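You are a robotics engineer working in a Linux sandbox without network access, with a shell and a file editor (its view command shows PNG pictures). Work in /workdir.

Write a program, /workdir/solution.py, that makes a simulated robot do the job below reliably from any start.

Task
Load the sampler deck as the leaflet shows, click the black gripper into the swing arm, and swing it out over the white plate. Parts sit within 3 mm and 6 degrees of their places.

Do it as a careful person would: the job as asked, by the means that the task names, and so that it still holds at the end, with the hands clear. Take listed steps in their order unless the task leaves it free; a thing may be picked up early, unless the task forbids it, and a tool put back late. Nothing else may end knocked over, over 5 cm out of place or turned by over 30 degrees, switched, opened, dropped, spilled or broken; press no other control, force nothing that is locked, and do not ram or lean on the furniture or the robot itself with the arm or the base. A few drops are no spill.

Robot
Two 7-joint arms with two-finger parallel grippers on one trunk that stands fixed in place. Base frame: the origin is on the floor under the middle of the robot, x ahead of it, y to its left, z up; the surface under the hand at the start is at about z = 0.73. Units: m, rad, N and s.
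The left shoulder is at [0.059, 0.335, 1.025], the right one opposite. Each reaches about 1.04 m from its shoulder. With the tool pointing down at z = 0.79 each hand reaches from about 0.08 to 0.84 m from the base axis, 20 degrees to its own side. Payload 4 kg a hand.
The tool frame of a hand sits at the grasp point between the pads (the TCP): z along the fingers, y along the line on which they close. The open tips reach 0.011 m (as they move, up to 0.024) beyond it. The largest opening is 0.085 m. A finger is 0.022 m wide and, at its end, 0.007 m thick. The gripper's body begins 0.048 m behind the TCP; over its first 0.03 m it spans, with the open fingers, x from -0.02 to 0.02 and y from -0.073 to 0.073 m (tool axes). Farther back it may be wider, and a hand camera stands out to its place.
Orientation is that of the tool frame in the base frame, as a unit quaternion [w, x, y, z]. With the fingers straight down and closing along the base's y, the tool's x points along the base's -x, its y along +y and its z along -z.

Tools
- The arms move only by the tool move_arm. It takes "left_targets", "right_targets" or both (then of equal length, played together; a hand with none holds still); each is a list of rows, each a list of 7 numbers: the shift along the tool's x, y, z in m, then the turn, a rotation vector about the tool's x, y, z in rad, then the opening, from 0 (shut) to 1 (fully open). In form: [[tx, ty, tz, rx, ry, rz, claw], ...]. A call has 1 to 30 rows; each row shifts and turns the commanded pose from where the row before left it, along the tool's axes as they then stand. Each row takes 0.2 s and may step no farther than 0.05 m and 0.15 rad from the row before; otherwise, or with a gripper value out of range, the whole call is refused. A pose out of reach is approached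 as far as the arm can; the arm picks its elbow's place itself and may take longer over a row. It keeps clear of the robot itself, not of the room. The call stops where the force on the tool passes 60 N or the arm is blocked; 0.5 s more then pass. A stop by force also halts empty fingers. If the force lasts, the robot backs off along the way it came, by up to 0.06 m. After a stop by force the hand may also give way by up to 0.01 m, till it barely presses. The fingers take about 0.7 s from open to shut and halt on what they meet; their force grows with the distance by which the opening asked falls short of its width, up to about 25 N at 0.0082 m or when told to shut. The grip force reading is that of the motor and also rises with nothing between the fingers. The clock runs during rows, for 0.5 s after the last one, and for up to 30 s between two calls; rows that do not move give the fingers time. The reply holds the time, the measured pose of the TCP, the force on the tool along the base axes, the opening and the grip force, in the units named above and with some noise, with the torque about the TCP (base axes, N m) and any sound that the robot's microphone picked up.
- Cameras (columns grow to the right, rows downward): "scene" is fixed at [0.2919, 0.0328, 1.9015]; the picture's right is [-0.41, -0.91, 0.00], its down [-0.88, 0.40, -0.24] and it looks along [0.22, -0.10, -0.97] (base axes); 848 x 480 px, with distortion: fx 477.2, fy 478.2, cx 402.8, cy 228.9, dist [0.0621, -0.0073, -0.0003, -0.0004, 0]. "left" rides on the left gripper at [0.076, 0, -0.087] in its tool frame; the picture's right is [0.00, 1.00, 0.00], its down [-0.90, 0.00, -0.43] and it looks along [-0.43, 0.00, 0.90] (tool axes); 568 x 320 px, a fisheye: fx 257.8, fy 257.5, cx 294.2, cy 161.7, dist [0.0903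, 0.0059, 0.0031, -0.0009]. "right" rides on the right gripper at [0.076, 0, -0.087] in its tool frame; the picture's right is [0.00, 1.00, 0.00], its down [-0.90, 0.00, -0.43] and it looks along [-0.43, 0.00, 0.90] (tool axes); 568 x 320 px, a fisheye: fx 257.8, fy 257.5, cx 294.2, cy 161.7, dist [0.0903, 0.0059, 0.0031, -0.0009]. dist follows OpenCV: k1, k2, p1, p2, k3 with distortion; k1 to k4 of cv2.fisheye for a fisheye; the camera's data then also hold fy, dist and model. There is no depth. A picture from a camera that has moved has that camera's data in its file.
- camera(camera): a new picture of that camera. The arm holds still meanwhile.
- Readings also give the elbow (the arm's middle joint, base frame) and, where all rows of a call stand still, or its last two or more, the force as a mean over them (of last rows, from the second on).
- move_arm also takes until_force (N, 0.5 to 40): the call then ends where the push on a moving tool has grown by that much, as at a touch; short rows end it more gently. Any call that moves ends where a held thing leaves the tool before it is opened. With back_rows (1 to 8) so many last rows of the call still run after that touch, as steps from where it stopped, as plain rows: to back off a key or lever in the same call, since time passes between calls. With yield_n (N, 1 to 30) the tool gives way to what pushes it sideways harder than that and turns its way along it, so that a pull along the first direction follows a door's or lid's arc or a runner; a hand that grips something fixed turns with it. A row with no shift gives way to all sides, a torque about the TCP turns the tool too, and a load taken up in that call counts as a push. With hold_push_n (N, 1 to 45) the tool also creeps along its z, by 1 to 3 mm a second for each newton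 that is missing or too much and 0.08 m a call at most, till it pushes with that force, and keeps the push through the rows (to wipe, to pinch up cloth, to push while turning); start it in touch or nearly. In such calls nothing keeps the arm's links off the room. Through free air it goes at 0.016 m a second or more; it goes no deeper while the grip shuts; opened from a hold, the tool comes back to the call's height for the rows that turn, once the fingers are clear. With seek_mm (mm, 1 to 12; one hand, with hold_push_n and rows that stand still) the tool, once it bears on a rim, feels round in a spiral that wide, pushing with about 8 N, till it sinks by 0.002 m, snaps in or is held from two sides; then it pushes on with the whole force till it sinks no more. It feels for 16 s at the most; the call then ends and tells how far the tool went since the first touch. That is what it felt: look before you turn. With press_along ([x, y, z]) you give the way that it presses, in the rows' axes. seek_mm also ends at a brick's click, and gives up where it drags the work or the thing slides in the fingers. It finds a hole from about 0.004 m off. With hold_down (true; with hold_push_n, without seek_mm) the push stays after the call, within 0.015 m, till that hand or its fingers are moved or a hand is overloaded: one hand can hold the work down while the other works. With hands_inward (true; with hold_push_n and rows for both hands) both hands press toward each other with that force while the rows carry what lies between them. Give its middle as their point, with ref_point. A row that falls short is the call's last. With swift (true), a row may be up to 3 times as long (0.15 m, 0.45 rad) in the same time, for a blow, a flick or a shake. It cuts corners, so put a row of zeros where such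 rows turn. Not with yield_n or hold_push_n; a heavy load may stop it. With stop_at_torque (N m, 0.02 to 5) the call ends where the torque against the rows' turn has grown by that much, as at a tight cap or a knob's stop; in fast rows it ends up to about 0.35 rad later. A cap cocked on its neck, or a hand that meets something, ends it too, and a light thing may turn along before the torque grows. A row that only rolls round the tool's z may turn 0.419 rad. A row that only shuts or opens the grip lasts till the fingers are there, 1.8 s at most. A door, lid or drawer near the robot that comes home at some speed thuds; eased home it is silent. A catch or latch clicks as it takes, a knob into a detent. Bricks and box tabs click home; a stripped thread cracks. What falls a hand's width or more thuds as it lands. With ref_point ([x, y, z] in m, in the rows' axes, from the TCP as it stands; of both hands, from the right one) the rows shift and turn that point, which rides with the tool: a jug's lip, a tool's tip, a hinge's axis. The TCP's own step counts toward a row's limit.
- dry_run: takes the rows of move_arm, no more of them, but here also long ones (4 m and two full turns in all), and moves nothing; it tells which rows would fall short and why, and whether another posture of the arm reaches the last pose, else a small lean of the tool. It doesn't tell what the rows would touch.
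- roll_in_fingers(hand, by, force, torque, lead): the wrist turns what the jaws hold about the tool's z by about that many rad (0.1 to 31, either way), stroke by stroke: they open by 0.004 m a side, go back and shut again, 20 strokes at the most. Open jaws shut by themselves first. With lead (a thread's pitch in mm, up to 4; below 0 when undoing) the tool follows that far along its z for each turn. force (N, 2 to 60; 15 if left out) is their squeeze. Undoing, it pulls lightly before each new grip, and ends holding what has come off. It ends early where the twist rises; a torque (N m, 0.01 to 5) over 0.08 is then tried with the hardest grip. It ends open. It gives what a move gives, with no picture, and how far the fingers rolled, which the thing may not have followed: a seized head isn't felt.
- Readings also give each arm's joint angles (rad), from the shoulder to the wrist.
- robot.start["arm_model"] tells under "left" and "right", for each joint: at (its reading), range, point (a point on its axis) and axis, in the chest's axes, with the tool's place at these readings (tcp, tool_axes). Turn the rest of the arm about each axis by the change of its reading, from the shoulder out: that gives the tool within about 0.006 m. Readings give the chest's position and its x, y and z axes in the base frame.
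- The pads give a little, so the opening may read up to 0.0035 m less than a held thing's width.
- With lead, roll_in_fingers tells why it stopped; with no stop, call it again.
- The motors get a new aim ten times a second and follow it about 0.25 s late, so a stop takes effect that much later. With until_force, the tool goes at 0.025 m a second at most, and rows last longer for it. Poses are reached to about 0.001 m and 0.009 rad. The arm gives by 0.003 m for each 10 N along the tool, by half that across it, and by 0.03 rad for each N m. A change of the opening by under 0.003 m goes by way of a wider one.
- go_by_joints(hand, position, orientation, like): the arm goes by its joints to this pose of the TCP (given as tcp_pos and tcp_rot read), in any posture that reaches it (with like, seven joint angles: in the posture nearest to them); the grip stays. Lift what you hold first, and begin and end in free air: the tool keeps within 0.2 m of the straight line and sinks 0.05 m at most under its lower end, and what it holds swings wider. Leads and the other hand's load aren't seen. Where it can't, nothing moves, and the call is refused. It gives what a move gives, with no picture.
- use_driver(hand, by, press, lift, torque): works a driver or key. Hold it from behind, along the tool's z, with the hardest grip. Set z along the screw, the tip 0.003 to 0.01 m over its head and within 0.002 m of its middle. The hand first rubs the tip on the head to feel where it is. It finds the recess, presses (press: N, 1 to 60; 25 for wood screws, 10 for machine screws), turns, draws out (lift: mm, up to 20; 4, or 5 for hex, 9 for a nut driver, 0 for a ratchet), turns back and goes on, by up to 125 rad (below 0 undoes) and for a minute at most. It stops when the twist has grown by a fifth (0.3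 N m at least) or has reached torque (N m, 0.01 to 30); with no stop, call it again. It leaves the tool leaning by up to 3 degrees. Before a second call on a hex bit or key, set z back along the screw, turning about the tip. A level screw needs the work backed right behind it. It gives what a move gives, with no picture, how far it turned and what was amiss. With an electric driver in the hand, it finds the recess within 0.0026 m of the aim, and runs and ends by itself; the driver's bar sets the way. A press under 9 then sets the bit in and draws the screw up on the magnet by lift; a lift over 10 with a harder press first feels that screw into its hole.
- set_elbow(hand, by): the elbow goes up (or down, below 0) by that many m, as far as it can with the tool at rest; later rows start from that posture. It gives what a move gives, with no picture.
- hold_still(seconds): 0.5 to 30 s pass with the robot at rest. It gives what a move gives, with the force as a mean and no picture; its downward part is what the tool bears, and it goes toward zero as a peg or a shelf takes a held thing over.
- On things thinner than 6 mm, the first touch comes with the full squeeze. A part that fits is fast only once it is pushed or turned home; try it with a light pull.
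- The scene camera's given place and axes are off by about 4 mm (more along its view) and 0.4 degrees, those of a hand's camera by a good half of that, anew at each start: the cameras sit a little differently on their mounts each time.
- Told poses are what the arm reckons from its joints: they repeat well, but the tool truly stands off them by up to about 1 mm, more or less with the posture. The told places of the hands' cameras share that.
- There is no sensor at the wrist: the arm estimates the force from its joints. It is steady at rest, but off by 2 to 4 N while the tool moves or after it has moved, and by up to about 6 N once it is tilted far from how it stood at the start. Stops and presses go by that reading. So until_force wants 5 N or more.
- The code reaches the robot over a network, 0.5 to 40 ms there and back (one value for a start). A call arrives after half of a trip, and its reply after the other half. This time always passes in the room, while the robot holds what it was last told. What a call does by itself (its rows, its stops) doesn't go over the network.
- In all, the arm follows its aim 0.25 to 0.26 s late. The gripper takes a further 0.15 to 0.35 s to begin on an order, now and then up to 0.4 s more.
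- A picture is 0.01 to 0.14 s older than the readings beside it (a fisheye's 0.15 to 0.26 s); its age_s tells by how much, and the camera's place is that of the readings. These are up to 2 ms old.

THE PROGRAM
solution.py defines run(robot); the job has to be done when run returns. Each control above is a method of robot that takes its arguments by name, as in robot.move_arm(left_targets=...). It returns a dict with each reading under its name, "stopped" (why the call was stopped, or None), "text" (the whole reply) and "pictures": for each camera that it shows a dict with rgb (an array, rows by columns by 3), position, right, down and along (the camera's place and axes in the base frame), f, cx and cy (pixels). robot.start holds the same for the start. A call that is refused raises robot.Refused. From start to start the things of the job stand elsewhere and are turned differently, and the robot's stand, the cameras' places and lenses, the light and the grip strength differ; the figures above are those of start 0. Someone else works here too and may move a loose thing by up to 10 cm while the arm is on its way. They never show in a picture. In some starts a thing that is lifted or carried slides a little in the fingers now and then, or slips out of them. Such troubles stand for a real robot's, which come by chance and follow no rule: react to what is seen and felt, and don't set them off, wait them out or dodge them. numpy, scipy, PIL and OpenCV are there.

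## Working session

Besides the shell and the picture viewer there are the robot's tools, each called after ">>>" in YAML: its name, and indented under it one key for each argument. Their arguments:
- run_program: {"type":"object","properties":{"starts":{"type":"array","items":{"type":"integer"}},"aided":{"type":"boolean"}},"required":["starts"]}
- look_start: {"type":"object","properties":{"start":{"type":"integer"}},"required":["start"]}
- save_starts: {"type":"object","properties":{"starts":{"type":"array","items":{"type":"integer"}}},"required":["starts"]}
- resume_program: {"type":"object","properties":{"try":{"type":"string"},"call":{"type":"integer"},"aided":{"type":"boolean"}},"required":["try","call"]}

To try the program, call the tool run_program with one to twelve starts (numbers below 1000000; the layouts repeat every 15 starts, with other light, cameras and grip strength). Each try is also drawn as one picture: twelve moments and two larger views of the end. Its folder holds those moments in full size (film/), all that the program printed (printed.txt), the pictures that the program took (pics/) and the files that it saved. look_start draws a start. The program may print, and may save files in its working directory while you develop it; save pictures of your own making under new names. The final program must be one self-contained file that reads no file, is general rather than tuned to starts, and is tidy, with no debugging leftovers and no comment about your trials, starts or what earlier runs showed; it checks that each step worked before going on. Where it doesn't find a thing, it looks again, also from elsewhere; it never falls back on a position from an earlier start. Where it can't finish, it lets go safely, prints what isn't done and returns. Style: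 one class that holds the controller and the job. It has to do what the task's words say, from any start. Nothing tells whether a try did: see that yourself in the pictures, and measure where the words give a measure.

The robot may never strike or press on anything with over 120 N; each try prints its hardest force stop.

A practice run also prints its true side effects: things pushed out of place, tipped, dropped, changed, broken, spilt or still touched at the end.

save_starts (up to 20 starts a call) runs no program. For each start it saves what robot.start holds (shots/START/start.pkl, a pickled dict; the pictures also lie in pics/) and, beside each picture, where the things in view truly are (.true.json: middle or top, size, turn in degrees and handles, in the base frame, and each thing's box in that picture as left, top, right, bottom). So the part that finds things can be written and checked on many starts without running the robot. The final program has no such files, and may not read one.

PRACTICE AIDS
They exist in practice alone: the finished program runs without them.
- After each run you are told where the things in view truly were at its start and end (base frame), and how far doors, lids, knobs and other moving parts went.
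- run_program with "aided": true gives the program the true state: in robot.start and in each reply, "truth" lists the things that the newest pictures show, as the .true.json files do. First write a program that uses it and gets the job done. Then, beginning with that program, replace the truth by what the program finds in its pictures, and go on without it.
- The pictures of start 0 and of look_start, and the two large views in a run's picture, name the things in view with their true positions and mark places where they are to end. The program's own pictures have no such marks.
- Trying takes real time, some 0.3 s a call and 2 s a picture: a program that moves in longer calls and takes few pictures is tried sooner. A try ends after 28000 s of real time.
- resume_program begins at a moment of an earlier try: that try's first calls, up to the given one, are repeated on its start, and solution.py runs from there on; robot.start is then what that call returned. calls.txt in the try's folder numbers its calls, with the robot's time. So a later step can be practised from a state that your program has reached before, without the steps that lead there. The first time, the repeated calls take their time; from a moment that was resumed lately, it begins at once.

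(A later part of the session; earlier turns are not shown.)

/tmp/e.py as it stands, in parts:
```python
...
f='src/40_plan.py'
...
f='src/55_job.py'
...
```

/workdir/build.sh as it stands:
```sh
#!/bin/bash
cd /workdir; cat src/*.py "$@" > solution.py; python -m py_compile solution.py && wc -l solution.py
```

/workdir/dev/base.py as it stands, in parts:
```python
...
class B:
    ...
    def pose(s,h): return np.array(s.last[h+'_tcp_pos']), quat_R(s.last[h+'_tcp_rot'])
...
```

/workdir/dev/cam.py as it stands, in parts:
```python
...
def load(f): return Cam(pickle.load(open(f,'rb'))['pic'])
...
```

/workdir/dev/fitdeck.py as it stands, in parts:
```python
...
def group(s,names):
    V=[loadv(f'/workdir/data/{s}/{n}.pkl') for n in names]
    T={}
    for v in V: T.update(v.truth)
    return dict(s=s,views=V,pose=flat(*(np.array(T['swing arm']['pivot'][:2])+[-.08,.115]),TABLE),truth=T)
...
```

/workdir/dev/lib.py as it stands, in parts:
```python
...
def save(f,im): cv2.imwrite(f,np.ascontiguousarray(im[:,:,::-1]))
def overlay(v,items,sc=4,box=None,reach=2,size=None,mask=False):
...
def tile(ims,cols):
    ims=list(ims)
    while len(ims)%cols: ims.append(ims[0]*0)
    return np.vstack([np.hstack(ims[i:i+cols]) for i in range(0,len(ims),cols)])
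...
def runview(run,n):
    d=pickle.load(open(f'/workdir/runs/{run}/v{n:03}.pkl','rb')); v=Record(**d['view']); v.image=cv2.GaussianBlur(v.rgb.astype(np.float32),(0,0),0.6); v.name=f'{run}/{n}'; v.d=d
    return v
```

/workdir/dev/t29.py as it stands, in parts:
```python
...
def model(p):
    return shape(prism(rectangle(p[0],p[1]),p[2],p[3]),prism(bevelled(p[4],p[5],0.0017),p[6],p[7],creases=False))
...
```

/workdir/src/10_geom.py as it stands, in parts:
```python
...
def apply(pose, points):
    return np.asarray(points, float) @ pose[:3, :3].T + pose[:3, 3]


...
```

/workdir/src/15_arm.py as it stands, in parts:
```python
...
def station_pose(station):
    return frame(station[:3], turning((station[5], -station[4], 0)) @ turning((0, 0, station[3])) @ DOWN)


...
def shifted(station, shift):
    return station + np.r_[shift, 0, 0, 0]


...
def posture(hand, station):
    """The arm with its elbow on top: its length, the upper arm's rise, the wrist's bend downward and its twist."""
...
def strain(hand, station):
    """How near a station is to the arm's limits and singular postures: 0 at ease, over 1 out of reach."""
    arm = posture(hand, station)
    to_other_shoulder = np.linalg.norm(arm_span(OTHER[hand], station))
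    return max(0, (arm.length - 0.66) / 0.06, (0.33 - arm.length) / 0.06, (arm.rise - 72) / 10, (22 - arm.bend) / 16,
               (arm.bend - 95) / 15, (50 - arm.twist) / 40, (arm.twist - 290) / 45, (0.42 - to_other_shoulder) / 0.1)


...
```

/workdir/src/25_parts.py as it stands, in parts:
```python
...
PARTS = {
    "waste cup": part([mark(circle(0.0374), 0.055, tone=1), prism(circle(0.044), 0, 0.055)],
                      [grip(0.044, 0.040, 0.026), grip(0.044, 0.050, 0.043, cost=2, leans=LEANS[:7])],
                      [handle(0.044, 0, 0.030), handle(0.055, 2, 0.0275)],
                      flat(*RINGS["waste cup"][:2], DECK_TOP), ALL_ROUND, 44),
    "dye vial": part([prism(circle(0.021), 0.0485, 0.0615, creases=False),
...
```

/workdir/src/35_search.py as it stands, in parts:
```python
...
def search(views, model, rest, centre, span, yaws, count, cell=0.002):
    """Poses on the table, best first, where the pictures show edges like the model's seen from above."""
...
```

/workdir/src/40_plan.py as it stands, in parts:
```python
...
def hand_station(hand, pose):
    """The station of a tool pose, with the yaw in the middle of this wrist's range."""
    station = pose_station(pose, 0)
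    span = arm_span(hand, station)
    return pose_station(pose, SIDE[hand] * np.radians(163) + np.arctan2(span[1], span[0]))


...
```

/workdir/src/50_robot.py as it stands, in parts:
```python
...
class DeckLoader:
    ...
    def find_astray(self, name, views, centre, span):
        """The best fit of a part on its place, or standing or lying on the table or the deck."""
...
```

```bash
cd /workdir && awk -F'[][ ]' '$2>=1000 && $2<=1040' runs/033_start62/log.txt | cut -c1-170; cat dev/mkastray.py dev/t33.py dev/both.sh dev/vat.py
```

```text
[1000 2093s] DROP plate cover 11 14 [545.7, -175.9, 873.4]
[1001 2093s]     HEARD thud
[1001 2093s]     move_arm ['heard: thud']
[1002 2098s] note plate cover SETBACK the way was barred
[1010 2115s] astray plate cover m 0.53 [545.3, -223.2, 748.4] up 0.91 
[1010 2115s] ===== plate cover right w 0.008 turn 0 final lean 10 cost 5.9 [24.0, 24.0]
[1012 2122s] take  v388 [-0.7, -0.8, 0.0] [0.0, -0.0, 0.0] agr 0.70 m 0.67 n86 
[1015 2128s] grip F[-0.9, 1.3, 1.7] op0.0079 g22.6
[1016 2128s] held  v389 [0.1, 0.6, -0.6] [0.0, -0.3, -0.1] agr 0.63 m 0.60 n70 
[1019 2133s] held  v390 [-0.0, -0.5, 0.5] [0.0, 0.0, 0.0] agr 0.76 m 0.72 n65 
[1019 2133s] align [-1.0, -0.7, -0.7, 0.5, 5.2, -1.4] reg [0.6, 0.4, 1.5] [-0.1, 0.3, -0.1]
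[1022 2138s] seat [-0.2, -0.1, 1.4, 1.5, 0.7, -2.4] F[-1.9, 0.6, 4.2] op0.0079 g23.0
[1025 2142s] inspect plate cov v391 [-0.4, -1.0, -0.5] [0.2, 0.2, 0.3] agr 0.69 m 0.49 n91 
[1031 2153s] inspect waste cup v394 [0.4, 0.6, -0.0] [0.4, 0.1, 0.0] agr 0.77 m 0.76 n157 
[1031 2153s] inspect dye vial v394 [-0.2, 0.4, -0.4] [0.2, 0.3, -0.0] agr 0.59 m 0.59 n138 
[1031 2153s] inspect blue trou v394 [0.6, 0.1, 0.3] [0.1, -0.5, -0.2] agr 0.60 m 0.59 n407 
[1031 2153s] inspect orange tr v394 [-0.6, -0.6, 0.2] [0.0, -0.1, -0.1] agr 0.70 m 0.14 n7 
[1031 2153s] inspect tube bloc v394 [-0.4, -0.5, -1.2] [-1.5, 0.5, -0.6] agr 0.64 m 0.64 n344 
[1031 2153s] inspect purple tu v394 [0.2, 0.6, -1.3] [0.1, -0.9, 0.0] agr 0.78 m 0.78 n143 
[1031 2153s] inspect yellow tu v394 [0.1, 0.7, -0.6] [0.2, 0.2, -0.0] agr 0.67 m 0.66 n147 
[1031 2153s] inspect red tube v394 [-0.3, 0.4, -0.9] [0.1, -0.3, 0.0] agr 0.76 m 0.76 n146 
[1031 2153s] inspect assay pla v394 [0.1, -0.6, -0.2] [-0.3, 0.1, -0.0] agr 0.72 m 0.72 n1081 
[1031 2153s] inspect plate cov v394 [0.1, -0.9, 0.1] [-1.9, 1.0, -0.3] agr 0.52 m 0.37 n386 
[1037 2165s] note black gripper STRAY
[1037 2165s] astray orange trough m 0.18 [556.0, -71.6, 804.6] up -0.03 
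exec(open('/workdir/dev/lib.py').read())
import re
out=[]
for d in [x for p in sys.argv[1:] for x in sorted(glob.glob(f'/workdir/runs/{p}*'))]:
    run=os.path.basename(d); cams=[int(l.split()[0]) for l in open(d+'/calls.txt') if 'camera' in l and l.split()[0].isdigit()]
    prev={}
    for l in open(d+'/log.txt'):
        m=re.match(r'\[(\d+) \d+s\] astray (\w+ \w+) m ([\d.]+)',l)
        if not m: continue
        call,name=int(m.group(1)),m.group(2); n=sum(c<=call for c in cams)
        if cams[n-1]-cams[n-2]==1: continue
        v=runview(run,n); t=None
        for i in (n-2,n-1,n): t=runview(run,i).d['fresh'].get(TN(name)) or t
        key=str(t and (np.round(np.array(t['centre'])/0.004).tolist(),t['tilt']//5)) if t else l.split('[')[2][:3]
        if prev.get(name)==key: continue
        prev[name]=key
        V=[runview(run,i) for i in (n-2,n-1,n)]
        c=V[1].pose[:3,3]+V[1].pose[:3,2]*(TABLE-V[1].pose[2,3])/V[1].pose[2,2]
        out.append(dict(run=run,n=n,name=name,centre=c[:2],truth=t,old=l.strip()[:120]))
pickle.dump(out,open('/workdir/dev/astray.pkl','wb')); print(len(out), sum(o['truth'] is not None for o in out))
exec(open('/workdir/dev/lib.py').read())
A=pickle.load(open('/workdir/dev/astray.pkl','rb'))
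idx=range(int(sys.argv[1]),len(A),int(sys.argv[2])) if sys.argv[1]!='=' else [int(x) for x in sys.argv[2:]]
ims=[]
for i in idx:
    a=A[i]; V=[runview(a['run'],k) for k in range(a['n']-2,a['n']+1)]; name=a['name']; t=a['truth']
    L=object.__new__(DeckLoader); L.poses=dict(V[-1].d['poses']); L.seated=list(V[-1].d['seated']); L.strays=[]; L.doubts={n:0 for n in PARTS}
    got=[]; L.log=lambda k,n,*r: got.append(r[0]) if k=='astray' else None
    t0=time.time(); L.find_astray(name,V,a['centre'],(0.17,0.17)); f=got[0]; t0=time.time()-t0
    pickle.dump((name,dict(L.poses,**{name:f.pose}),L.seated,f.merit),open(f'/tmp/ast{i}.pkl','wb')) if f.merit else 0
    s='none'; ok='?'
    if f.merit>0:
        c=PARTS[name].model.corners; c=apply(f.pose,(c.min(0)+c.max(0))/2); tilt=np.degrees(np.arccos(np.clip(f.pose[2,2],-1,1)))
        s='m %.2f tilt %3.0f'%(f.merit,tilt)
        if t:
            e=np.linalg.norm(c-t['centre'])*1000; s+=' true %3d err %.0f'%(t['tilt'],e)
            ok=('ok' if f.merit>FOUND else 'WEAK') if e<4.5 and abs(tilt-t['tilt'])<6 else ('WRONG' if f.merit>FOUND else 'MISS')
        else: s+=' '+str(np.round(c,3))
        if sys.argv[1]=='=': ims+=[overlay(v,[(PARTS[name].model,f.pose)],size=260) for v in V]
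    print(i,a['run'][:3]+a['run'][-2:],a['n'],name,ok,s,'%.0fs'%t0,L.strays or '',flush=True)
if ims: save('/workdir/v/a.png',tile(ims,6))
#!/bin/bash
cd /workdir; export OMP_NUM_THREADS=1 OPENBLAS_NUM_THREADS=1
python3 $1 0 2 > /tmp/o0 2>&1 & python3 $1 1 2 > /tmp/o1 2>&1; wait; sort -n /tmp/o0 /tmp/o1 > /tmp/o
"""vat.py RUN:CALL ... -> the last picture taken at or before that call, marked with the estimate of the named part"""
exec(open('/workdir/dev/lib.py').read())
ims=[]
for a in sys.argv[1:]:
    run,call,*back=a.split(':'); run=glob.glob('/workdir/runs/'+run)[0].split('/')[-1]
    n=sum(1 for l in open(f'/workdir/runs/{run}/calls.txt') if l.split() and l.split()[0].isdigit() and int(l.split()[0])<=int(call) and 'camera' in l)-int(back[0] if back else 0)
    im=runview(run,n).rgb.copy(); cv2.putText(im,f'{run[-2:]} v{n}',(3,14),0,.5,(255,255,0),1); ims.append(im); print(run,n)
save('/workdir/v/a.png',tile(ims,min(len(ims),2 if len(ims)<=4 else 3)))
```

```bash
cd /workdir && python3 - <<'E'
import pickle,collections
A=pickle.load(open('dev/astray.pkl','rb')); print(collections.Counter(a['run'][:3] for a in A)); pickle.dump(A,open('dev/astray_old.pkl','wb'))
E
./build.sh; cat dev/lib.py | head -50; python3 dev/mkastray.py 032 033; python3 - <<'E'
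import pickle
A=pickle.load(open('/workdir/dev/astray.pkl','rb'))
for i,a in enumerate(A): print(i,a['run'][:3]+a['run'][-2:],a['n'],a['name'],a['truth'] and (a['truth']['centre'],a['truth']['tilt']), a['old'].split(a['name'])[1][:8])
E
```

```text
Counter({'031': 58, '026': 12, '029': 11})
1770 solution.py
import sys,pickle,glob,json,os,time
exec(''.join(open(f).read() for f in sorted(glob.glob('/workdir/src/*.py'))))
np.set_printoptions(precision=4,suppress=True,linewidth=160)
def tool_of(r,h):
    q=r[h+'_tcp_rot']; return frame(r[h+'_tcp_pos'],Rotation.from_quat([*q[1:],q[0]]).as_matrix())
def loadv(f):
    d=pickle.load(open(f,'rb')); r=d['r']; p=d['pic']
    n=os.path.basename(f); h=d.get('hand') or ('left' if n[0] in 'th' else 'right')
    tool=make_view(p).told@inverse(frame([.0758,0,-.0865],[-0.3485,-0.3485,1.5428]))
    v=make_view(p,h,tool,d.get('opening',OPEN)); v.truth={t['name']:t for t in d.get('truth') or []}; v.name=os.path.basename(f)[:-4]
    return v
def save(f,im): cv2.imwrite(f,np.ascontiguousarray(im[:,:,::-1]))
def overlay(v,items,sc=4,box=None,reach=2,size=None,mask=False):
    ms=[m for m in (match_edges(v,s,T,reach) for s,T in items) if m]
    uv=np.concatenate([m.target-m.offset[:,None]*m.across for m in ms]) if ms else np.array([[284,160.]])
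    if size:
        c=(uv.min(0)+uv.max(0))/2; sc=min(size/(np.ptp(uv,axis=0).max()+16),10); o=c-size/sc/2; wh=(size,size)
    else: o=np.zeros(2); wh=(int(v.rgb.shape[1]*sc),int(v.rgb.shape[0]*sc))
    rgb=v.rgb.copy()
    if mask: rgb[~v.clear,0]=200
    im=cv2.warpAffine(rgb,np.float32([[sc,0,-o[0]*sc],[0,sc,-o[1]*sc]]),wh,flags=cv2.INTER_CUBIC)
    for m in ms:
        p=m.target-m.offset[:,None]*m.across
        for a,w,of in zip(p,m.weight,m.offset):
            cv2.circle(im,tuple(((a-o)*sc*16).astype(int)),18,(0,255,0) if w>.3 and abs(of)<.8 else (255,0,255),-1,cv2.LINE_AA,4)
    cv2.putText(im,getattr(v,'name',''),(3,14),0,.5,(255,255,0),1)
    return im
def tile(ims,cols):
    ims=list(ims)
    while len(ims)%cols: ims.append(ims[0]*0)
    return np.vstack([np.hstack(ims[i:i+cols]) for i in range(0,len(ims),cols)])
def rectify(v,T,w,h,res):
    u=(np.arange(int(round(w/res)))+.5)*res-w/2; t=h/2-(np.arange(int(round(h/res)))+.5)*res
    P=apply(T,np.stack([*np.meshgrid(u,t),np.zeros((len(t),len(u)))],-1)); uv=project(v,P).astype(np.float32)
    return cv2.remap(v.rgb,uv[...,0],uv[...,1],cv2.INTER_CUBIC)
def grid(im,res,step=0.01):
    im=im.copy(); h,w=im.shape[:2]; ov=im.copy()
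    for i in range(-80,81):
        c=(255,0,255) if i%5==0 else (0,255,255)
        x=int(round(w/2+i*step/res-.5)); y=int(round(h/2+i*step/res-.5))
        cv2.line(ov,(x,0),(x,h),c,1); cv2.line(ov,(0,y),(w,y),c,1)
    return cv2.addWeighted(im,0.7,ov,0.3,0)
MOUNTS=pickle.load(open('/workdir/dev/mounts.pkl','rb'))
def cal(f,s):
    v=loadv(f); m=MOUNTS[s][1][v.hand]; v.pose=v.told@frame(m[:3],m[3:]); return v
def loadset(s):
    d=pickle.load(open(f'/workdir/set/{s}.pkl','rb')); V=[]
    for i,(p,h,tool,op) in enumerate(d['rec']):
        v=make_view(p,h,tool,op); v.pose=v.told@d['mount'][h]; v.name=f'{s}/{i}'; V.append(v)
    return Record(views=V,truth=d['truth'],deck=d['deck'],mount=d['mount'],s=s)
103 94
0 03271 36 orange trough ([0.608, 0.282, 0.751], 0)  m 0.83 
1 03272 65 plate cover ([0.688, -0.44, 0.741], 0)  m 0.57 
2 03273 40 tip rack ([0.416, 0.208, 0.757], 0)  m 0.73 
3 03273 75 plate cover ([0.347, -0.001, 0.741], 0)  m 0.45 
4 03275 36 orange trough ([0.679, 0.306, 0.751], 0)  m 0.77 
5 03275 69 plate cover ([0.694, -0.333, 0.741], 0)  m 0.53 
6 03278 20 waste cup ([0.767, -0.449, 0.758], 0)  m 0.74 
7 03361 21 waste cup ([0.709, 0.065, 0.757], 180)  m 0.68 
8 03361 24 purple tube ([0.693, 0.129, 0.739], 89)  m 0.63 
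9 03361 39 dye vial ([0.56, -0.068, 0.756], 90)  m 0.56 
10 03361 59 orange trough ([0.537, -0.078, 0.767], 44)  m 0.45 
11 03361 95 tip rack ([0.547, 0.146, 0.776], 8)  m 0.54 
12 03361 102 tip rack ([0.494, 0.271, 0.78], 90)  m 0.47 
13 03361 124 green tube ([0.734, -0.066, 0.739], 89)  m 0.56 
14 03361 143 red tube ([0.497, 0.33, 0.739], 89)  m 0.61 
15 03361 153 assay plate ([0.667, -0.288, 0.739], 0)  m 0.77 
16 03361 188 black gripper ([0.44, -0.199, 0.76], 106)  m 0.55 
17 03362 21 waste cup ([0.708, -0.157, 0.757], 0)  m 0.76 
18 03362 45 tip rack ([0.357, 0.073, 0.757], 0)  m 0.61 
19 03362 52 tip rack ([0.504, 0.276, 0.78], 90)  m 0.31 
20 03362 252 purple tube ([0.448, 0.089, 0.745], 102)  m 0.61 
21 03362 264 green tube ([0.598, 0.18, 0.739], 89)  m 0.63 
22 03362 269 green tube ([0.598, 0.18, 0.738], 89)  m 0.60 
23 03362 274 green tube ([0.597, 0.18, 0.739], 89)  m 0.62 
24 03362 279 green tube ([0.59, 0.181, 0.738], 89)  m 0.61 
25 03362 294 green tube ([0.595, 0.179, 0.738], 89)  m 0.62 
26 03362 299 green tube ([0.595, 0.179, 0.739], 89)  m 0.63 
27 03362 337 green tube ([0.375, 0.128, 0.762], 0)  m 0.66 
28 03362 342 yellow tube ([0.485, 0.145, 0.739], 89)  m 0.57 
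29 03362 345 red tube ([0.818, 0.344, 0.739], 89)  m 0.18 
30 03362 387 plate cover None  m 0.53 
31 03362 397 orange trough None  m 0.18 
32 03362 424 black gripper None  m 0.50 
33 03362 427 orange trough None  m 0.21 
34 03362 455 orange trough None  m 0.21 
35 03362 511 orange trough None  m 0.26 
36 03362 543 black gripper None  m 0.45 
37 03364 21 waste cup ([0.756, -0.225, 0.752], 90)  m 0.58 
38 03364 26 plate cover ([0.506, -0.07, 0.75], 19)  m 0.48 
39 03364 63 blue trough ([0.634, 0.126, 0.762], 83)  m 0.63 
40 03364 71 blue trough ([0.431, 0.074, 0.78], 90)  m 0.54 
41 03364 87 tip rack ([0.559, 0.188, 0.765], 24)  m 0.46 
42 03364 106 tip rack ([0.515, 0.268, 0.78], 90)  m 0.53 
43 03364 141 green tube ([0.608, 0.24, 0.739], 89)  m 0.63 
44 03364 144 red tube ([0.646, 0.237, 0.739], 89)  m 0.60 
45 03364 160 red tube ([0.388, 0.055, 0.739], 89)  m 0.63 
46 03364 191 black gripper ([0.693, -0.259, 0.782], 0)  m 0.54 
47 03366 25 dye vial ([0.602, -0.077, 0.756], 90)  m 0.48 
48 03366 39 tube block ([0.425, -0.101, 0.745], 0)  m 0.79 
49 03366 42 black gripper ([0.386, -0.29, 0.762], 90)  m 0.55 
50 03366 51 blue trough ([0.475, 0.053, 0.757], 7)  m 0.78 
51 03366 66 tip rack ([0.396, 0.108, 0.757], 0)  m 0.81 
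52 03366 85 yellow tube ([0.426, 0.109, 0.762], 0)  m 0.78 
53 03367 21 waste cup ([0.553, -0.019, 0.769], 0)  m 0.76 
54 03367 30 waste cup ([0.375, -0.011, 0.758], 0)  m 0.75 
55 03367 39 dye vial ([0.541, -0.229, 0.744], 90)  m 0.42 
56 03367 54 tube block ([0.485, 0.092, 0.762], 13)  m 0.56 
57 03367 70 blue trough ([0.558, 0.122, 0.76], 90)  m 0.58 
58 03367 78 blue trough ([0.425, -0.022, 0.751], 90)  m 0.50 
59 03367 94 orange trough ([0.551, 0.188, 0.754], 93)  m 0.68 
60 03367 110 tip rack ([0.408, 0.164, 0.757], 0)  m 0.68 
61 03367 124 purple tube ([0.376, -0.009, 0.762], 0)  m 0.65 
62 03367 144 purple tube ([0.435, 0.29, 0.762], 0)  m 0.57 
63 03367 164 purple tube ([0.433, 0.289, 0.762], 0)  m 0.59 
64 03367 184 purple tube ([0.433, 0.291, 0.762], 0)  m 0.57 
65 03367 204 purple tube ([0.375, 0.109, 0.762], 0)  m 0.65 
66 03367 224 purple tube ([0.554, 0.289, 0.762], 0)  m 0.61 
67 03367 244 purple tube ([0.555, 0.289, 0.762], 0)  m 0.58 
68 03367 264 purple tube ([0.435, 0.289, 0.762], 0)  m 0.60 
69 03367 284 purple tube ([0.554, 0.288, 0.762], 0)  m 0.60 
70 03367 304 purple tube ([0.375, 0.11, 0.762], 0)  m 0.63 
71 03367 324 green tube ([0.583, 0.316, 0.762], 0)  m 0.63 
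72 03367 384 green tube ([0.584, 0.318, 0.762], 0)  m 0.61 
73 03367 404 green tube ([0.584, 0.317, 0.762], 0)  m 0.64 
74 03367 425 green tube ([0.495, 0.259, 0.762], 0)  m 0.69 
75 03367 445 green tube ([0.583, 0.316, 0.762], 0)  m 0.65 
76 03367 465 green tube ([0.583, 0.318, 0.762], 0)  m 0.68 
77 03367 485 green tube ([0.495, 0.261, 0.762], 0)  m 0.61 
78 03367 505 green tube ([0.584, 0.316, 0.762], 0)  m 0.62 
79 03367 526 yellow tube ([0.495, 0.259, 0.762], 0)  m 0.62 
80 03367 567 yellow tube ([0.406, 0.322, 0.762], 0)  m 0.67 
81 03367 587 yellow tube ([0.404, 0.324, 0.762], 0)  m 0.64 
82 03367 608 yellow tube None  m 0.68 
83 03367 628 yellow tube ([0.495, 0.261, 0.762], 0)  m 0.70 
84 03367 649 yellow tube ([0.406, 0.32, 0.762], 0)  m 0.61 
85 03367 670 yellow tube ([0.496, 0.26, 0.762], 0)  m 0.66 
86 03367 690 yellow tube None  m 0.58 
87 03367 710 yellow tube ([0.405, 0.322, 0.762], 0)  m 0.67 
88 03367 730 red tube ([0.524, 0.381, 0.762], 0)  m 0.58 
89 03367 750 red tube ([0.524, 0.377, 0.762], 0)  m 0.62 
90 03367 771 red tube ([0.524, 0.381, 0.762], 0)  m 0.57 
91 03367 792 red tube ([0.376, 0.2, 0.762], 0)  m 0.63 
92 03367 813 red tube ([0.523, 0.381, 0.762], 0)  m 0.58 
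93 03367 833 red tube ([0.494, 0.262, 0.762], 0)  m 0.66 
94 03367 854 red tube ([0.524, 0.38, 0.762], 0)  m 0.64 
95 03367 874 red tube ([0.524, 0.375, 0.762], 0)  m 0.60 
96 03367 923 plate cover ([0.541, -0.125, 0.767], 4)  m 0.60 
97 03367 938 orange trough ([0.551, -0.052, 0.767], 4)  m 0.58 
98 03370 21 waste cup ([0.544, -0.183, 0.763], 18)  m 0.81 
99 03370 34 tube block ([0.512, -0.036, 0.745], 0)  m 0.67 
100 03370 47 orange trough ([0.591, -0.215, 0.77], 13)  m 0.74 
101 03370 60 purple tube ([0.791, 0.134, 0.739], 89)  m 0.57 
102 03370 98 black gripper ([0.66, -0.491, 0.762], 90)  m 0.53 
```

```bash
cd /workdir && python3 - <<'E'
import pickle
A=pickle.load(open('/workdir/dev/astray.pkl','rb')); O=pickle.load(open('/workdir/dev/astray_old.pkl','rb'))
keep=[*range(0,15),*range(16,22),28,29,*range(37,61),*range(96,103)]
B=O+[A[i] for i in keep]; pickle.dump(B,open('/workdir/dev/astray.pkl','wb')); print(len(B))
for i,a in enumerate(B):
    if a['name'] in('tip rack','tube block','assay plate') or a['truth'] and a['truth']['tilt']>120: print(i,a['run'],a['name'],a['truth'] and a['truth']['tilt'])
E
cat > dev/t35.py <<'E'
exec(open('/workdir/dev/lib.py').read())
A=pickle.load(open('/workdir/dev/astray.pkl','rb'))
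_loc=locate; ims=[]
for i in map(int,sys.argv[1:]):
    a=A[i]; V=[runview(a['run'],k) for k in range(a['n']-2,a['n']+1)]; name=a['name']; t=a['truth']
    L=object.__new__(DeckLoader); L.poses=dict(V[-1].d['poses']); L.seated=list(V[-1].d['seated']); L.strays=[]; L.doubts={n:0 for n in PARTS}
    got=[]; L.log=lambda k,n,*r: got.append(r[0]) if k=='astray' else None
    def desc(f):
        c=PARTS[name].model.corners; c=apply(f.pose,(c.min(0)+c.max(0))/2); tilt=np.degrees(np.arccos(np.clip(f.pose[2,2],-1,1)))
        return 'm %.2f tilt %3.0f err %s n %s'%(f.merit,tilt,np.round((c-t['centre'])*1000),getattr(f,'count',''))
    _pol=polished
    def polished(v,p,f,o):
        g=_pol(v,p,f,o); print('    ',desc(f),'->',desc(g)); return g
    print(i,name,t['tilt']); L.find_astray(name,V,a['centre'],(0.17,0.17)); print('  =>',desc(got[0])); polished=_pol
    ims+=[overlay(v,[(PARTS[name].model,got[0].pose)],size=260) for v in V]
save('/workdir/v/a.png',tile(ims,6))
E
```

```text
135
0 026_start49 tube block 0
6 026_start51 tube block 0
12 029_start49 tube block 0
18 029_start64 tip rack 0
19 029_start65 tube block 0
23 031_start61 waste cup 180
35 031_start61 tip rack None
36 031_start61 tip rack None
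39 031_start61 assay plate None
50 031_start64 tip rack 0
56 031_start66 tube block 0
58 031_start66 tip rack 0
64 031_start67 tube block 14
70 031_start67 orange trough 180
71 031_start67 tip rack 12
72 031_start67 tip rack 90
73 031_start67 tip rack 180
77 031_start70 tube block 10
83 032_start73 tip rack 0
88 033_start61 waste cup 180
92 033_start61 tip rack 8
93 033_start61 tip rack 90
98 033_start62 tip rack 0
99 033_start62 tip rack 90
108 033_start64 tip rack 24
109 033_start64 tip rack 90
115 033_start66 tube block 0
118 033_start66 tip rack 0
123 033_start67 tube block 13
127 033_start67 tip rack 0
131 033_start70 tube block 0
```

```bash
cd /workdir && export OMP_NUM_THREADS=1; (python3 dev/t35.py 70 71 72 73 88 64 77 > /tmp/o1 2>&1; cp v/a.png v/b.png) ; python3 dev/t35.py 92 98 99 108 109 123 91 93 > /tmp/o0 2>&1; cat /tmp/o0 /tmp/o1
```

```text
92 tip rack 8
     m 0.45 tilt 180 err [ -1.  -1. -18.] n 297 -> m 0.63 tilt 172 err [ -0.   2. -17.] n 339
     m 0.40 tilt   0 err [ 0. -1. -7.] n 1089 -> m 0.40 tilt   0 err [ 0. -1. -7.] n 1089
     m 0.32 tilt 112 err [  1. -57.  17.] n 340 -> m 0.32 tilt 112 err [  1. -57.  17.] n 340
     m 0.31 tilt 180 err [ 1. -4. -6.] n 314 -> m 0.63 tilt 174 err [ -0.   1. -14.] n 330
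  => m 0.54 tilt 174 err [ -0.   1. -14.] n 
98 tip rack 0
     m 0.59 tilt   0 err [ 1. -1.  0.] n 1204 -> m 0.59 tilt   0 err [ 1. -1.  0.] n 1204
     m 0.40 tilt 180 err [ 3. -8.  1.] n 384 -> m 0.72 tilt 177 err [  1.  -1. -14.] n 409
     m 0.33 tilt  90 err [-4.  6. -2.] n 448 -> m 0.50 tilt  96 err [-3.  5. -7.] n 495
     m 0.21 tilt 112 err [-7. 12. 24.] n 994 -> m 0.21 tilt 112 err [-7. 12. 24.] n 994
  => m 0.61 tilt 177 err [  1.  -1. -14.] n 
99 tip rack 90
     m 0.38 tilt  90 err [ 0. -0. -0.] n 1066 -> m 0.38 tilt  90 err [ 0. -0. -0.] n 1066
     m 0.31 tilt 151 err [ 141. -171.   30.] n 50 -> m 0.31 tilt 151 err [ 141. -171.   30.] n 50
     m 0.23 tilt  90 err [ 153. -171.   11.] n 141 -> m 0.23 tilt  90 err [ 153. -171.   11.] n 141
     m 0.23 tilt 110 err [ 131. -167.   52.] n 121 -> m 0.23 tilt 110 err [ 131. -167.   52.] n 121
  => m 0.32 tilt  90 err [ 0. -0. -0.] n 
108 tip rack 24
     m 0.44 tilt 180 err [  40. -189.    5.] n 155 -> m 0.54 tilt 179 err [  39. -194.   -1.] n 130
     m 0.31 tilt  89 err [-0. -3. -5.] n 689 -> m 0.31 tilt  89 err [-0. -3. -5.] n 689
     m 0.29 tilt   0 err [-3. 14. -8.] n 1236 -> m 0.29 tilt   0 err [-3. 14. -8.] n 1236
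     m 0.27 tilt   0 err [ 0.  7. -8.] n 1219 -> m 0.36 tilt   5 err [ 1.  7. -5.] n 1271
  => m 0.46 tilt 179 err [  39. -194.   -1.] n 
109 tip rack 90
     m 0.52 tilt  90 err [-1. -1. -1.] n 741 -> m 0.52 tilt  90 err [-1. -1. -1.] n 741
     m 0.46 tilt  90 err [  85. -231.  -14.] n 111 -> m 0.63 tilt  90 err [  82. -232.  -14.] n 75
     m 0.37 tilt 140 err [ 206. -205.   40.] n 109 -> m 0.37 tilt 140 err [ 206. -205.   40.] n 109
     m 0.31 tilt  90 err [ 105. -169.   11.] n 81 -> m 0.31 tilt  90 err [ 105. -169.   11.] n 81
  => m 0.53 tilt  90 err [  82. -232.  -14.] n 
123 tube block 13
     m 0.26 tilt   9 err [-28.  -8.  -8.] n 548 -> m 0.39 tilt  13 err [-26.  -9.  -6.] n 541
     m 0.25 tilt 180 err [ 0.  3. -5.] n 367 -> m 0.65 tilt 167 err [-1. -1. -1.] n 370
     m 0.21 tilt 180 err [-6.  5. -5.] n 378 -> m 0.66 tilt 167 err [-1. -1. -1.] n 366
     m 0.17 tilt   0 err [-11.  -1.  -5.] n 565 -> m 0.64 tilt  13 err [-1. -1. -1.] n 537
  => m 0.64 tilt  13 err [-1. -1. -1.] n 
91 orange trough 44
     m 0.42 tilt 180 err [-2.  6. -4.] n 237 -> m 0.42 tilt 180 err [-2.  6. -4.] n 237
     m 0.35 tilt 180 err [ 1. -2. -4.] n 244 -> m 0.50 tilt 177 err [ 1. -0. -2.] n 238
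     m 0.29 tilt  90 err [  0.   0. -11.] n 255 -> m 0.53 tilt 104 err [  0.  -1. -12.] n 247
     m 0.26 tilt   0 err [-2.  6. -4.] n 415 -> m 0.26 tilt   0 err [-2.  6. -4.] n 415
  => m 0.45 tilt 104 err [  0.  -1. -12.] n 
93 tip rack 90
     m 0.55 tilt  90 err [-1. -1. -1.] n 737 -> m 0.55 tilt  90 err [-1. -1. -1.] n 737
     m 0.32 tilt  90 err [  83. -174.   11.] n 95 -> m 0.32 tilt  90 err [  83. -174.   11.] n 95
     m 0.26 tilt 151 err [  58. -191.   16.] n 87 -> m 0.37 tilt 148 err [  55. -191.   16.] n 97
     m 0.26 tilt  61 err [  56. -205.   17.] n 153 -> m 0.26 tilt  61 err [  56. -205.   17.] n 153
  => m 0.47 tilt  90 err [-1. -1. -1.] n 
70 orange trough 180
     m 0.55 tilt 180 err [-0. -1. -0.] n 256 -> m 0.55 tilt 180 err [-0. -1. -0.] n 256
     m 0.32 tilt   0 err [-0. -1. -0.] n 435 -> m 0.32 tilt   0 err [-0. -1. -0.] n 435
     m 0.13 tilt  90 err [-2.  1. -7.] n 319 -> m 0.13 tilt  90 err [-2.  1. -7.] n 319
     m 0.04 tilt  90 err [ 6. 29. 29.] n 380 -> m 0.04 tilt  90 err [ 6. 29. 29.] n 380
  => m 0.47 tilt 180 err [-0. -1. -0.] n 
71 tip rack 12
     m 0.35 tilt 180 err [  82. -184.    3.] n 153 -> m 0.71 tilt 179 err [  83. -189.   -3.] n 82
     m 0.34 tilt  90 err [  83. -227.   -1.] n 172 -> m 0.34 tilt  90 err [  83. -227.   -1.] n 172
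     m 0.34 tilt   8 err [-6.  3. -3.] n 1321 -> m 0.61 tilt  12 err [-1. -1.  0.] n 1283
     m 0.27 tilt   0 err [ -6.  -2. -10.] n 1317 -> m 0.27 tilt   0 err [ -6.  -2. -10.] n 1317
  => m 0.61 tilt  12 err [-1. -1.  0.] n 
72 tip rack 90
     m 0.41 tilt  90 err [-2. -1. -1.] n 793 -> m 0.41 tilt  90 err [-2. -1. -1.] n 793
     m 0.23 tilt  90 err [257.  48.  12.] n 225 -> m 0.23 tilt  90 err [257.  48.  12.] n 225
     m 0.20 tilt 180 err [-11.   7. -22.] n 346 -> m 0.20 tilt 180 err [-11.   7. -22.] n 346
     m 0.20 tilt 180 err [153.   6.  32.] n 252 -> m 0.28 tilt 178 err [152.   6.  30.] n 215
  => m 0.35 tilt  90 err [-2. -1. -1.] n 
73 tip rack 180
     m 0.83 tilt 180 err [-1. -1.  1.] n 416 -> m 0.83 tilt 180 err [-1. -1.  1.] n 416
     m 0.28 tilt  29 err [ 198. -205.   36.] n 160 -> m 0.28 tilt  29 err [ 198. -205.   36.] n 160
     m 0.25 tilt 180 err [ 179. -197.   43.] n 77 -> m 0.36 tilt 171 err [ 178. -196.   44.] n 104
     m 0.24 tilt 112 err [ 246. -183.   66.] n 133 -> m 0.24 tilt 112 err [ 246. -183.   66.] n 133
  => m 0.70 tilt 180 err [-1. -1.  1.] n 
88 waste cup 180
     m 0.80 tilt 180 err [-1. -2.  1.] n 184 -> m 0.80 tilt 180 err [-1. -2.  1.] n 184
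     m 0.80 tilt 180 err [-1. -2.  1.] n 184 -> m 0.80 tilt 180 err [-1. -2.  1.] n 184
     m 0.59 tilt   0 err [-1. -2.  0.] n 256 -> m 0.59 tilt   0 err [-1. -2.  0.] n 256
     m 0.59 tilt   0 err [-1. -2.  0.] n 256 -> m 0.59 tilt   0 err [-1. -2.  0.] n 256
  => m 0.68 tilt 180 err [-1. -2.  1.] n 
64 tube block 14
     m 0.35 tilt  12 err [-4.  0. -3.] n 549 -> m 0.67 tilt  15 err [-1. -0.  0.] n 548
     m 0.31 tilt 169 err [-13.   0.  -4.] n 361 -> m 0.68 tilt 165 err [-1. -0.  0.] n 364
     m 0.25 tilt 180 err [-1. -0. -2.] n 340 -> m 0.68 tilt 165 err [-1. -0.  0.] n 361
     m 0.17 tilt  90 err [   7. -111.    0.] n 241 -> m 0.17 tilt  90 err [   7. -111.    0.] n 241
  => m 0.67 tilt  15 err [-1. -0.  0.] n 
77 tube block 10
     m 0.64 tilt   9 err [ 0. -1. -1.] n 508 -> m 0.64 tilt   9 err [ 0. -1. -1.] n 508
     m 0.64 tilt 172 err [-0. -1. -1.] n 326 -> m 0.64 tilt 172 err [-0. -1. -1.] n 326
     m 0.63 tilt 171 err [ 0. -0. -1.] n 322 -> m 0.63 tilt 171 err [ 0. -0. -1.] n 322
     m 0.60 tilt   8 err [-0. -1. -2.] n 507 -> m 0.60 tilt   8 err [-0. -1. -2.] n 507
  => m 0.64 tilt   9 err [ 0. -1. -1.] n 
```

View /workdir/v/a.png

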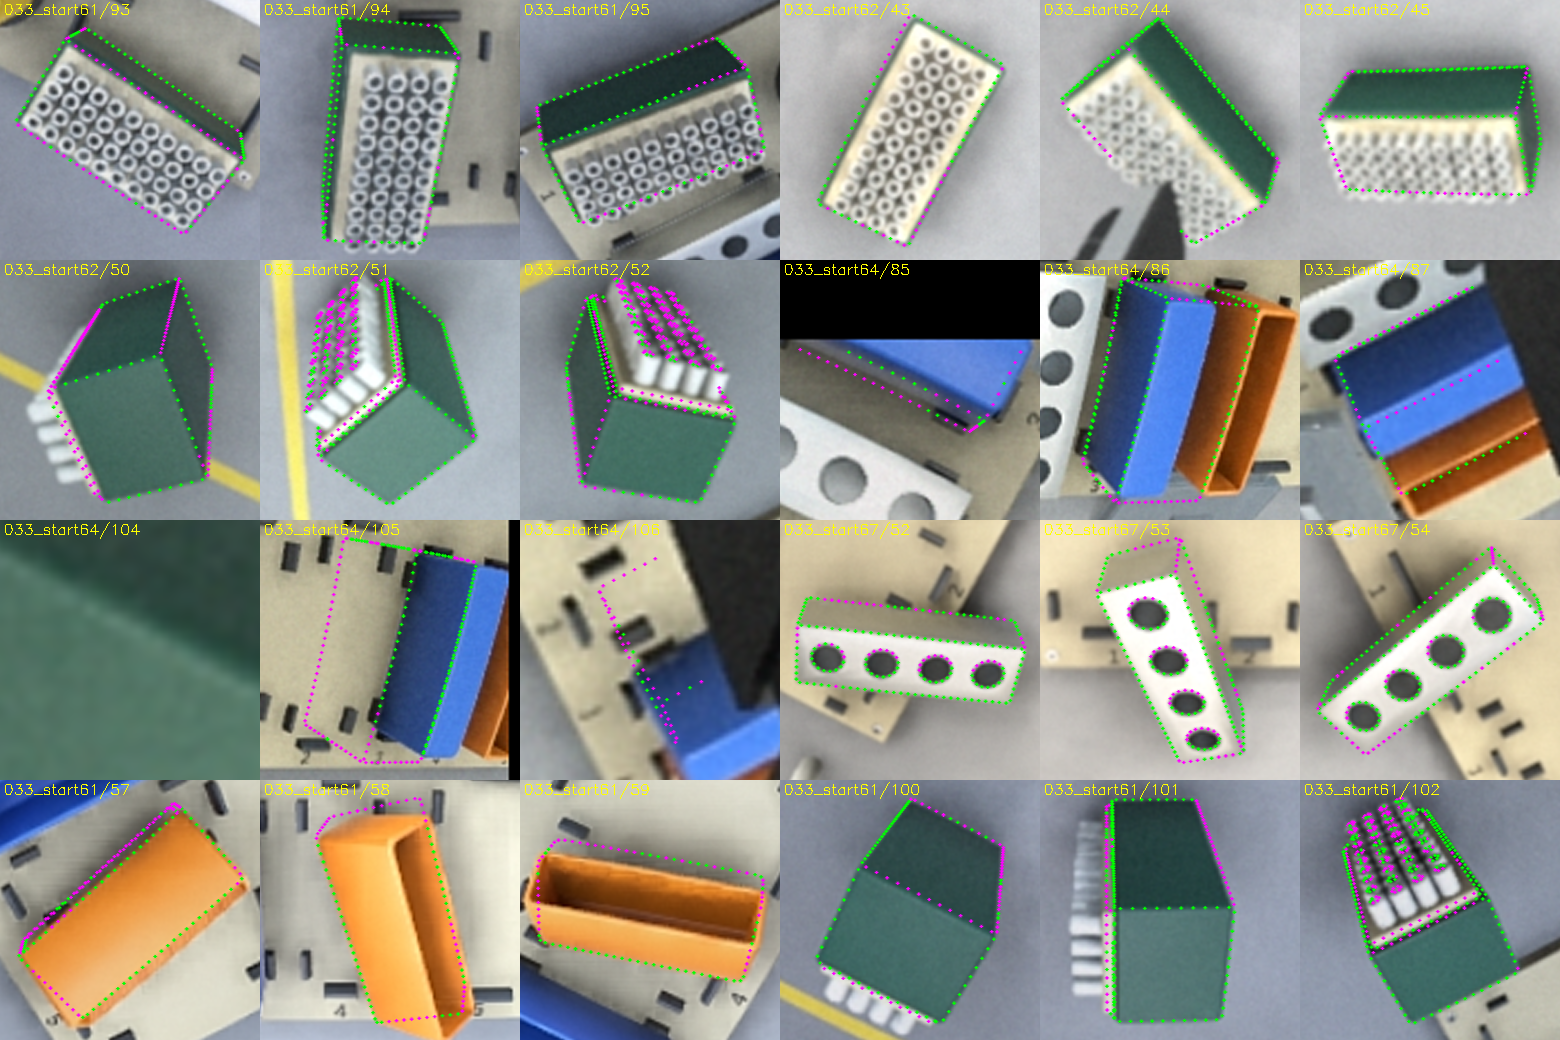

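```bash
cd /workdir && awk -F'[][ ]' '$2>=596 && $2<=618' runs/033_start62/log.txt | cut -c1-170; awk -F'[][ ]' '$2>=709 && $2<=760' runs/033_start62/log.txt | cut -c1-150 | head -30; cat dev/pv.py; python3 dev/vat.py 033_start62:603:1 033_start62:603 033_start62:720 033_start62:725
```

```text
[596 1317s] astray green tube m 0.63 [592.8, 145.8, 738.0] up 0.02 TRUE-est [-1, 1, 0] tilt 89
[596 1317s] ===== green tube left w 0.016 turn 90 RELAY lean 69 cost 5.6 [32.0, 32.0]
[599 1330s] take  v265 [-0.0, 0.5, 0.0] [0.0, -0.0, -0.4] agr 0.67 m 0.67 n77 TRUE-est [-1, 1, 0] tilt 89
[602 1336s] grip F[-1.3, 0.1, 1.4] op0.016 g22.2
[603 1336s] held  v266 [0.9, 1.0, 0.4] [-0.0, -0.4, -0.1] agr 0.23 m 0.03 n43 TRUE-est [0, -1, 1] tilt 89
[603 1336s] note green tube SETBACK it is not in the fingers as it should be
[611 1354s] astray green tube m 0.60 [592.7, 146.1, 738.0] up 0.02 TRUE-est [0, 1, -1] tilt 89
[611 1354s] ===== green tube left w 0.016 turn 90 RELAY lean 69 cost 5.6 [32.0, 32.0]
[613 1365s] take  v270 [0.4, 0.8, 0.0] [0.0, -0.0, -0.3] agr 0.70 m 0.69 n75 TRUE-est [-1, 0, -1] tilt 89
[616 1371s] grip F[-1.2, -0.8, 1.2] op0.016 g22.8
[617 1371s] held  v271 [0.9, 0.8, -0.2] [-0.0, 0.2, -0.0] agr 0.23 m 0.03 n42 TRUE-est [0, 0, 0] tilt 89
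[617 1371s] note green tube SETBACK it is not in the fingers as it should be
[709 1591s] astray green tube m 0.62 [588.8, 145.6, 738.0] up 0.02 TRUE-est [-1, 1, 0] tilt 89
[709 1591s] ===== green tube left w 0.016 turn 90 RELAY lean 69 cost 5.7 [32.0, 32.0]
[711 1602s] take  v305 [-0.0, 0.4, 0.0] [-0.0, -0.0, -0.3] agr 0.69 m 0.68 n78 TRUE-est [-1, 1, 0] tilt 89
[714 1608s] grip F[-0.7, 0.1, 0.7] op0.0157 g22.9
[715 1608s] held  v306 [-0.1, 1.1, 1.3] [0.0, 0.2, 0.0] agr 0.47 m 0.31 n43 TRUE-est [0, -1, -1] tilt 89
[719 1618s] held  v307 [-0.2, -0.3, 0.0] [-0.0, 0.0, -0.0] agr 0.31 m 0.31 n44 TRUE-est [1, 0, -1] tilt 0
[719 1618s] align [-0.8, 0.6, 0.3, 1.9, 1.8, 0.6] reg [-0.1, -0.0, -0.2] [0.0, 0.0, -0.0]
[722 1622s] seat [1.2, -0.6, 23.8, -1.6, 55.0, 49.1] F[-1.5, 1.8, 0.2] op0.0157 g22.9
[724 1624s] held  v308 [-0.1, -0.5, 0.0] [-0.0, 0.0, -0.1] agr 0.43 m 0.42 n43 TRUE-est [0, 0, 0] tilt 4
[724 1624s] note above seat 0.022700867676293313
[727 1626s] held  v309 [-0.0, -0.4, -0.0] [-0.0, 0.0, -0.1] agr 0.56 m 0.55 n42 TRUE-est [1, 0, -1] tilt 0
[727 1626s] align [-0.4, -0.0, 0.6, -4.8, 1.3, 6.4] reg [-0.3, 0.0, -0.2] [0.0, 0.1, -0.1]
[730 1631s] seat [1.2, -1.1, 24.5, -4.7, 45.1, 47.2] F[-0.7, 1.9, 0.9] op0.0157 g22.5
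[732 1632s] held  v310 [0.1, 0.1, -0.1] [-0.0, 0.0, -0.0] agr 0.60 m 0.59 n43 TRUE-est [0, 0, 0] tilt 4
[732 1632s] note above seat 0.023593831832720347
[735 1635s] held  v311 [-0.1, 0.1, -0.0] [-0.0, 0.0, -0.0] agr 0.61 m 0.61 n43 TRUE-est [0, 0, 0] tilt 0
[735 1635s] align [-0.8, -0.5, 0.0, 2.4, 5.0, 3.6] reg [-0.2, 0.0, -0.3] [0.0, 0.1, -0.0]
[738 1639s] seat [1.3, -0.7, 23.9, 3.3, 46.1, 47.7] F[-0.4, 2.4, 3.6] op0.0157 g22.6
[740 1641s] held  v312 [0.1, 0.1, -0.0] [-0.0, 0.0, -0.0] agr 0.61 m 0.60 n42 TRUE-est [1, 0, -1] tilt 4
[740 1641s] note above seat 0.022982090640920383
[743 1643s] held  v313 [0.0, -0.0, -0.0] [-0.0, 0.0, -0.0] agr 0.61 m 0.61 n42 TRUE-est [0, 0, 0] tilt 0
[743 1643s] align [0.1, -0.1, -0.1, -1.7, 2.9, -0.6] reg [-0.1, 0.1, -0.4] [0.0, 0.1, -0.0]
[746 1648s] seat [1.8, -0.5, 23.8, -4.6, 52.4, 44.2] F[-1.3, 1.7, -0.3] op0.0157 g22.7
[748 1649s] held  v314 [-0.1, -0.1, -0.0] [-0.0, 0.0, -0.0] agr 0.64 m 0.63 n43 TRUE-est [0, 0, 0] tilt 4
[748 1649s] note above seat 0.0231735237183327
[751 1652s] held  v315 [-0.2, -0.1, 0.0] [-0.0, 0.0, -0.0] agr 0.60 m 0.60 n42 TRUE-est [1, 0, 0] tilt 0
[751 1652s] align [0.6, -0.0, 1.1, 0.7, 0.7, 1.0] reg [-0.2, -0.1, -0.2] [0.0, 0.1, -0.0]
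[754 1656s] seat [2.0, 0.1, 23.9, -0.6, 52.0, 44.2] F[0.0, 1.5, 1.3] op0.0157 g23.0
[756 1658s] held  v316 [0.2, 0.0, -0.1] [-0.0, -0.0, -0.0] agr 0.65 m 0.64 n41 TRUE-est [1, 0, 0] tilt 4
[756 1658s] note above seat 0.023245438174472888
import sys; exec(open('/workdir/dev/lib.py').read())
run=sys.argv[1]; ims=[]
for n in sys.argv[2:]:
    v=runview(run,int(n)); im=v.rgb.copy(); cv2.putText(im,n,(3,14),0,.5,(255,255,0),1); ims.append(im)
save('/workdir/v/a.png',tile(ims,min(len(ims),2 if len(ims)<=4 else 3)))
033_start62 265
033_start62 266
033_start62 307
033_start62 308
```

View /workdir/v/a.png

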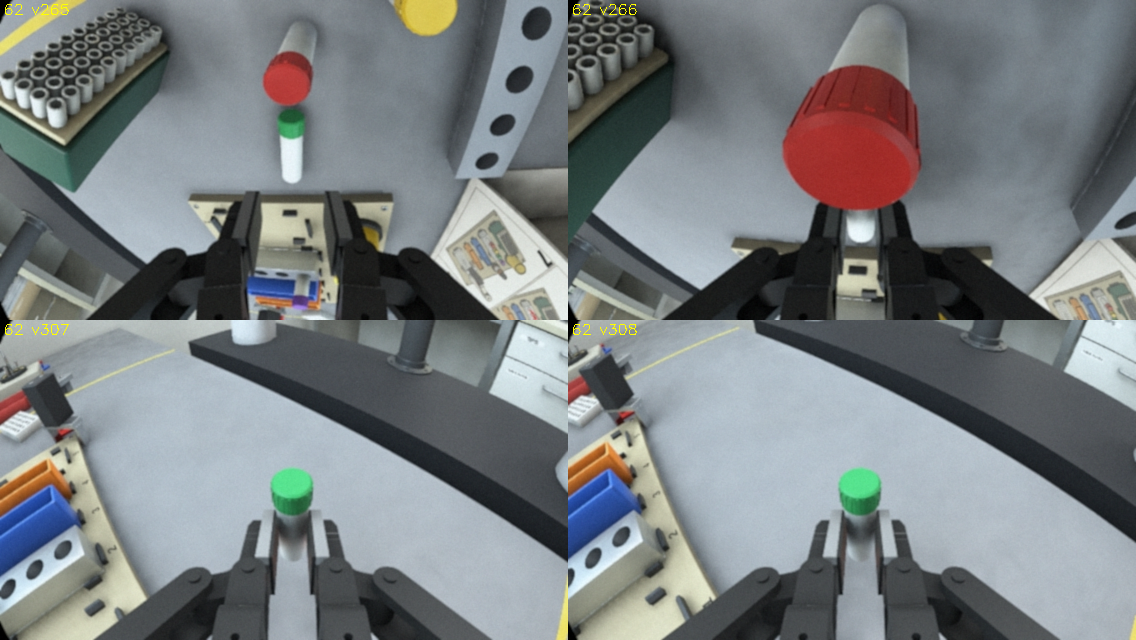

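```bash
cd /workdir && awk '$1>=717 && $1<=723' runs/033_start62/joints.txt | cut -c1-150; awk '$1>=720 && $1<=723' runs/033_start62/calls.txt | cut -c1-400; python3 - <<'E'
import pickle
exec(open('/workdir/dev/lib.py').read())
v=runview('033_start62',307); s=hand_station('left',v.tool); print(s, strain('left',s), vars(posture('left',s)))
s=shifted(s,(0,0,-0.038)); print(strain('left',s), vars(posture('left',s)), apply(station_pose(s),(0,0,-0.31)))
E
grep -h "seat \[" runs/0{26,29,31,32,33}*/log.txt | python3 -c "
import sys,re
n=0
for l in sys.stdin:
    v=eval(re.search(r'seat (\[.*?\])',l).group(1)); n+=1
    if max(abs(v[4]),abs(v[5]))>25: print(l.strip()[:90])
print(n)" | awk 'NR%4==1' | head -20
```

```text
717 move_arm [0.3942, 0.1356, 0.8116] [-0.421, 1.325, -0.749, 1.461, -0.155, 1.346, 2.293] [0.4291, 0.5029, 1.1322] [0.409, -0.5588, 0.9984] [-0.75, 0
718 move_arm [0.3943, 0.1357, 0.8116] [-0.421, 1.323, -0.749, 1.461, -0.155, 1.347, 2.292] [0.4292, 0.5021, 1.132] [0.4089, -0.5588, 0.9985] [-0.75, 0
720 move_arm [0.3938, 0.1355, 0.806] [-0.417, 1.314, -0.742, 1.473, -0.148, 1.321, 2.286] [0.428, 0.5009, 1.1351] [0.4089, -0.5589, 0.9984] [-0.75, 0.
721 move_arm [0.3942, 0.1358, 0.8021] [-0.415, 1.306, -0.74, 1.484, -0.138, 1.3, 2.29] [0.4279, 0.5002, 1.1389] [0.4089, -0.5589, 0.9984] [-0.75, 0.31
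722 move_arm [0.3947, 0.1357, 0.7977] [-0.412, 1.295, -0.738, 1.496, -0.127, 1.274, 2.288] [0.4271, 0.498, 1.1429] [0.409, -0.5588, 0.9984] [-0.75, 0.
723 move_arm [0.3947, 0.1357, 0.7979] [-0.412, 1.295, -0.738, 1.494, -0.127, 1.276, 2.29] [0.4271, 0.498, 1.1429] [0.4089, -0.5589, 0.9984] [-0.75, 0.
720 1618.8 s move_arm
721 1620.3 s move_arm
722 1622.0 s move_arm
723 1623.5 s move_arm
[ 0.3943  0.1357  0.8116  0.7831 -0.8491 -0.8493] 0.7469007444403148 {'length': np.float64(0.5491166581748933), 'rise': np.float64(24.053603239143882), 'bend': np.float64(91.11868572714269), 'twist': np.float64(20.123970222387406), 'elbow': np.float64(1.1965958679008089)}
0.7891604993346787 {'length': np.float64(0.5573824869475241), 'rise': np.float64(19.47033210168267), 'bend': np.float64(88.53070216462137), 'twist': np.float64(18.43358002661285), 'elbow': np.float64(1.1653271779109278)} [0.5987 0.3401 0.8857]
[722 1622s] seat [1.2, -0.6, 23.8, -1.6, 55.0, 49.1] F[-1.5, 1.8, 0.2] op0.0157 g22.9
[754 1656s] seat [2.0, 0.1, 23.9, -0.6, 52.0, 44.2] F[0.0, 1.5, 1.3] op0.0157 g23.0
[787 1692s] seat [1.5, -0.2, 23.4, -4.9, 38.8, 31.5] F[-0.7, 0.6, 1.5] op0.0157 g22.6
1021
```

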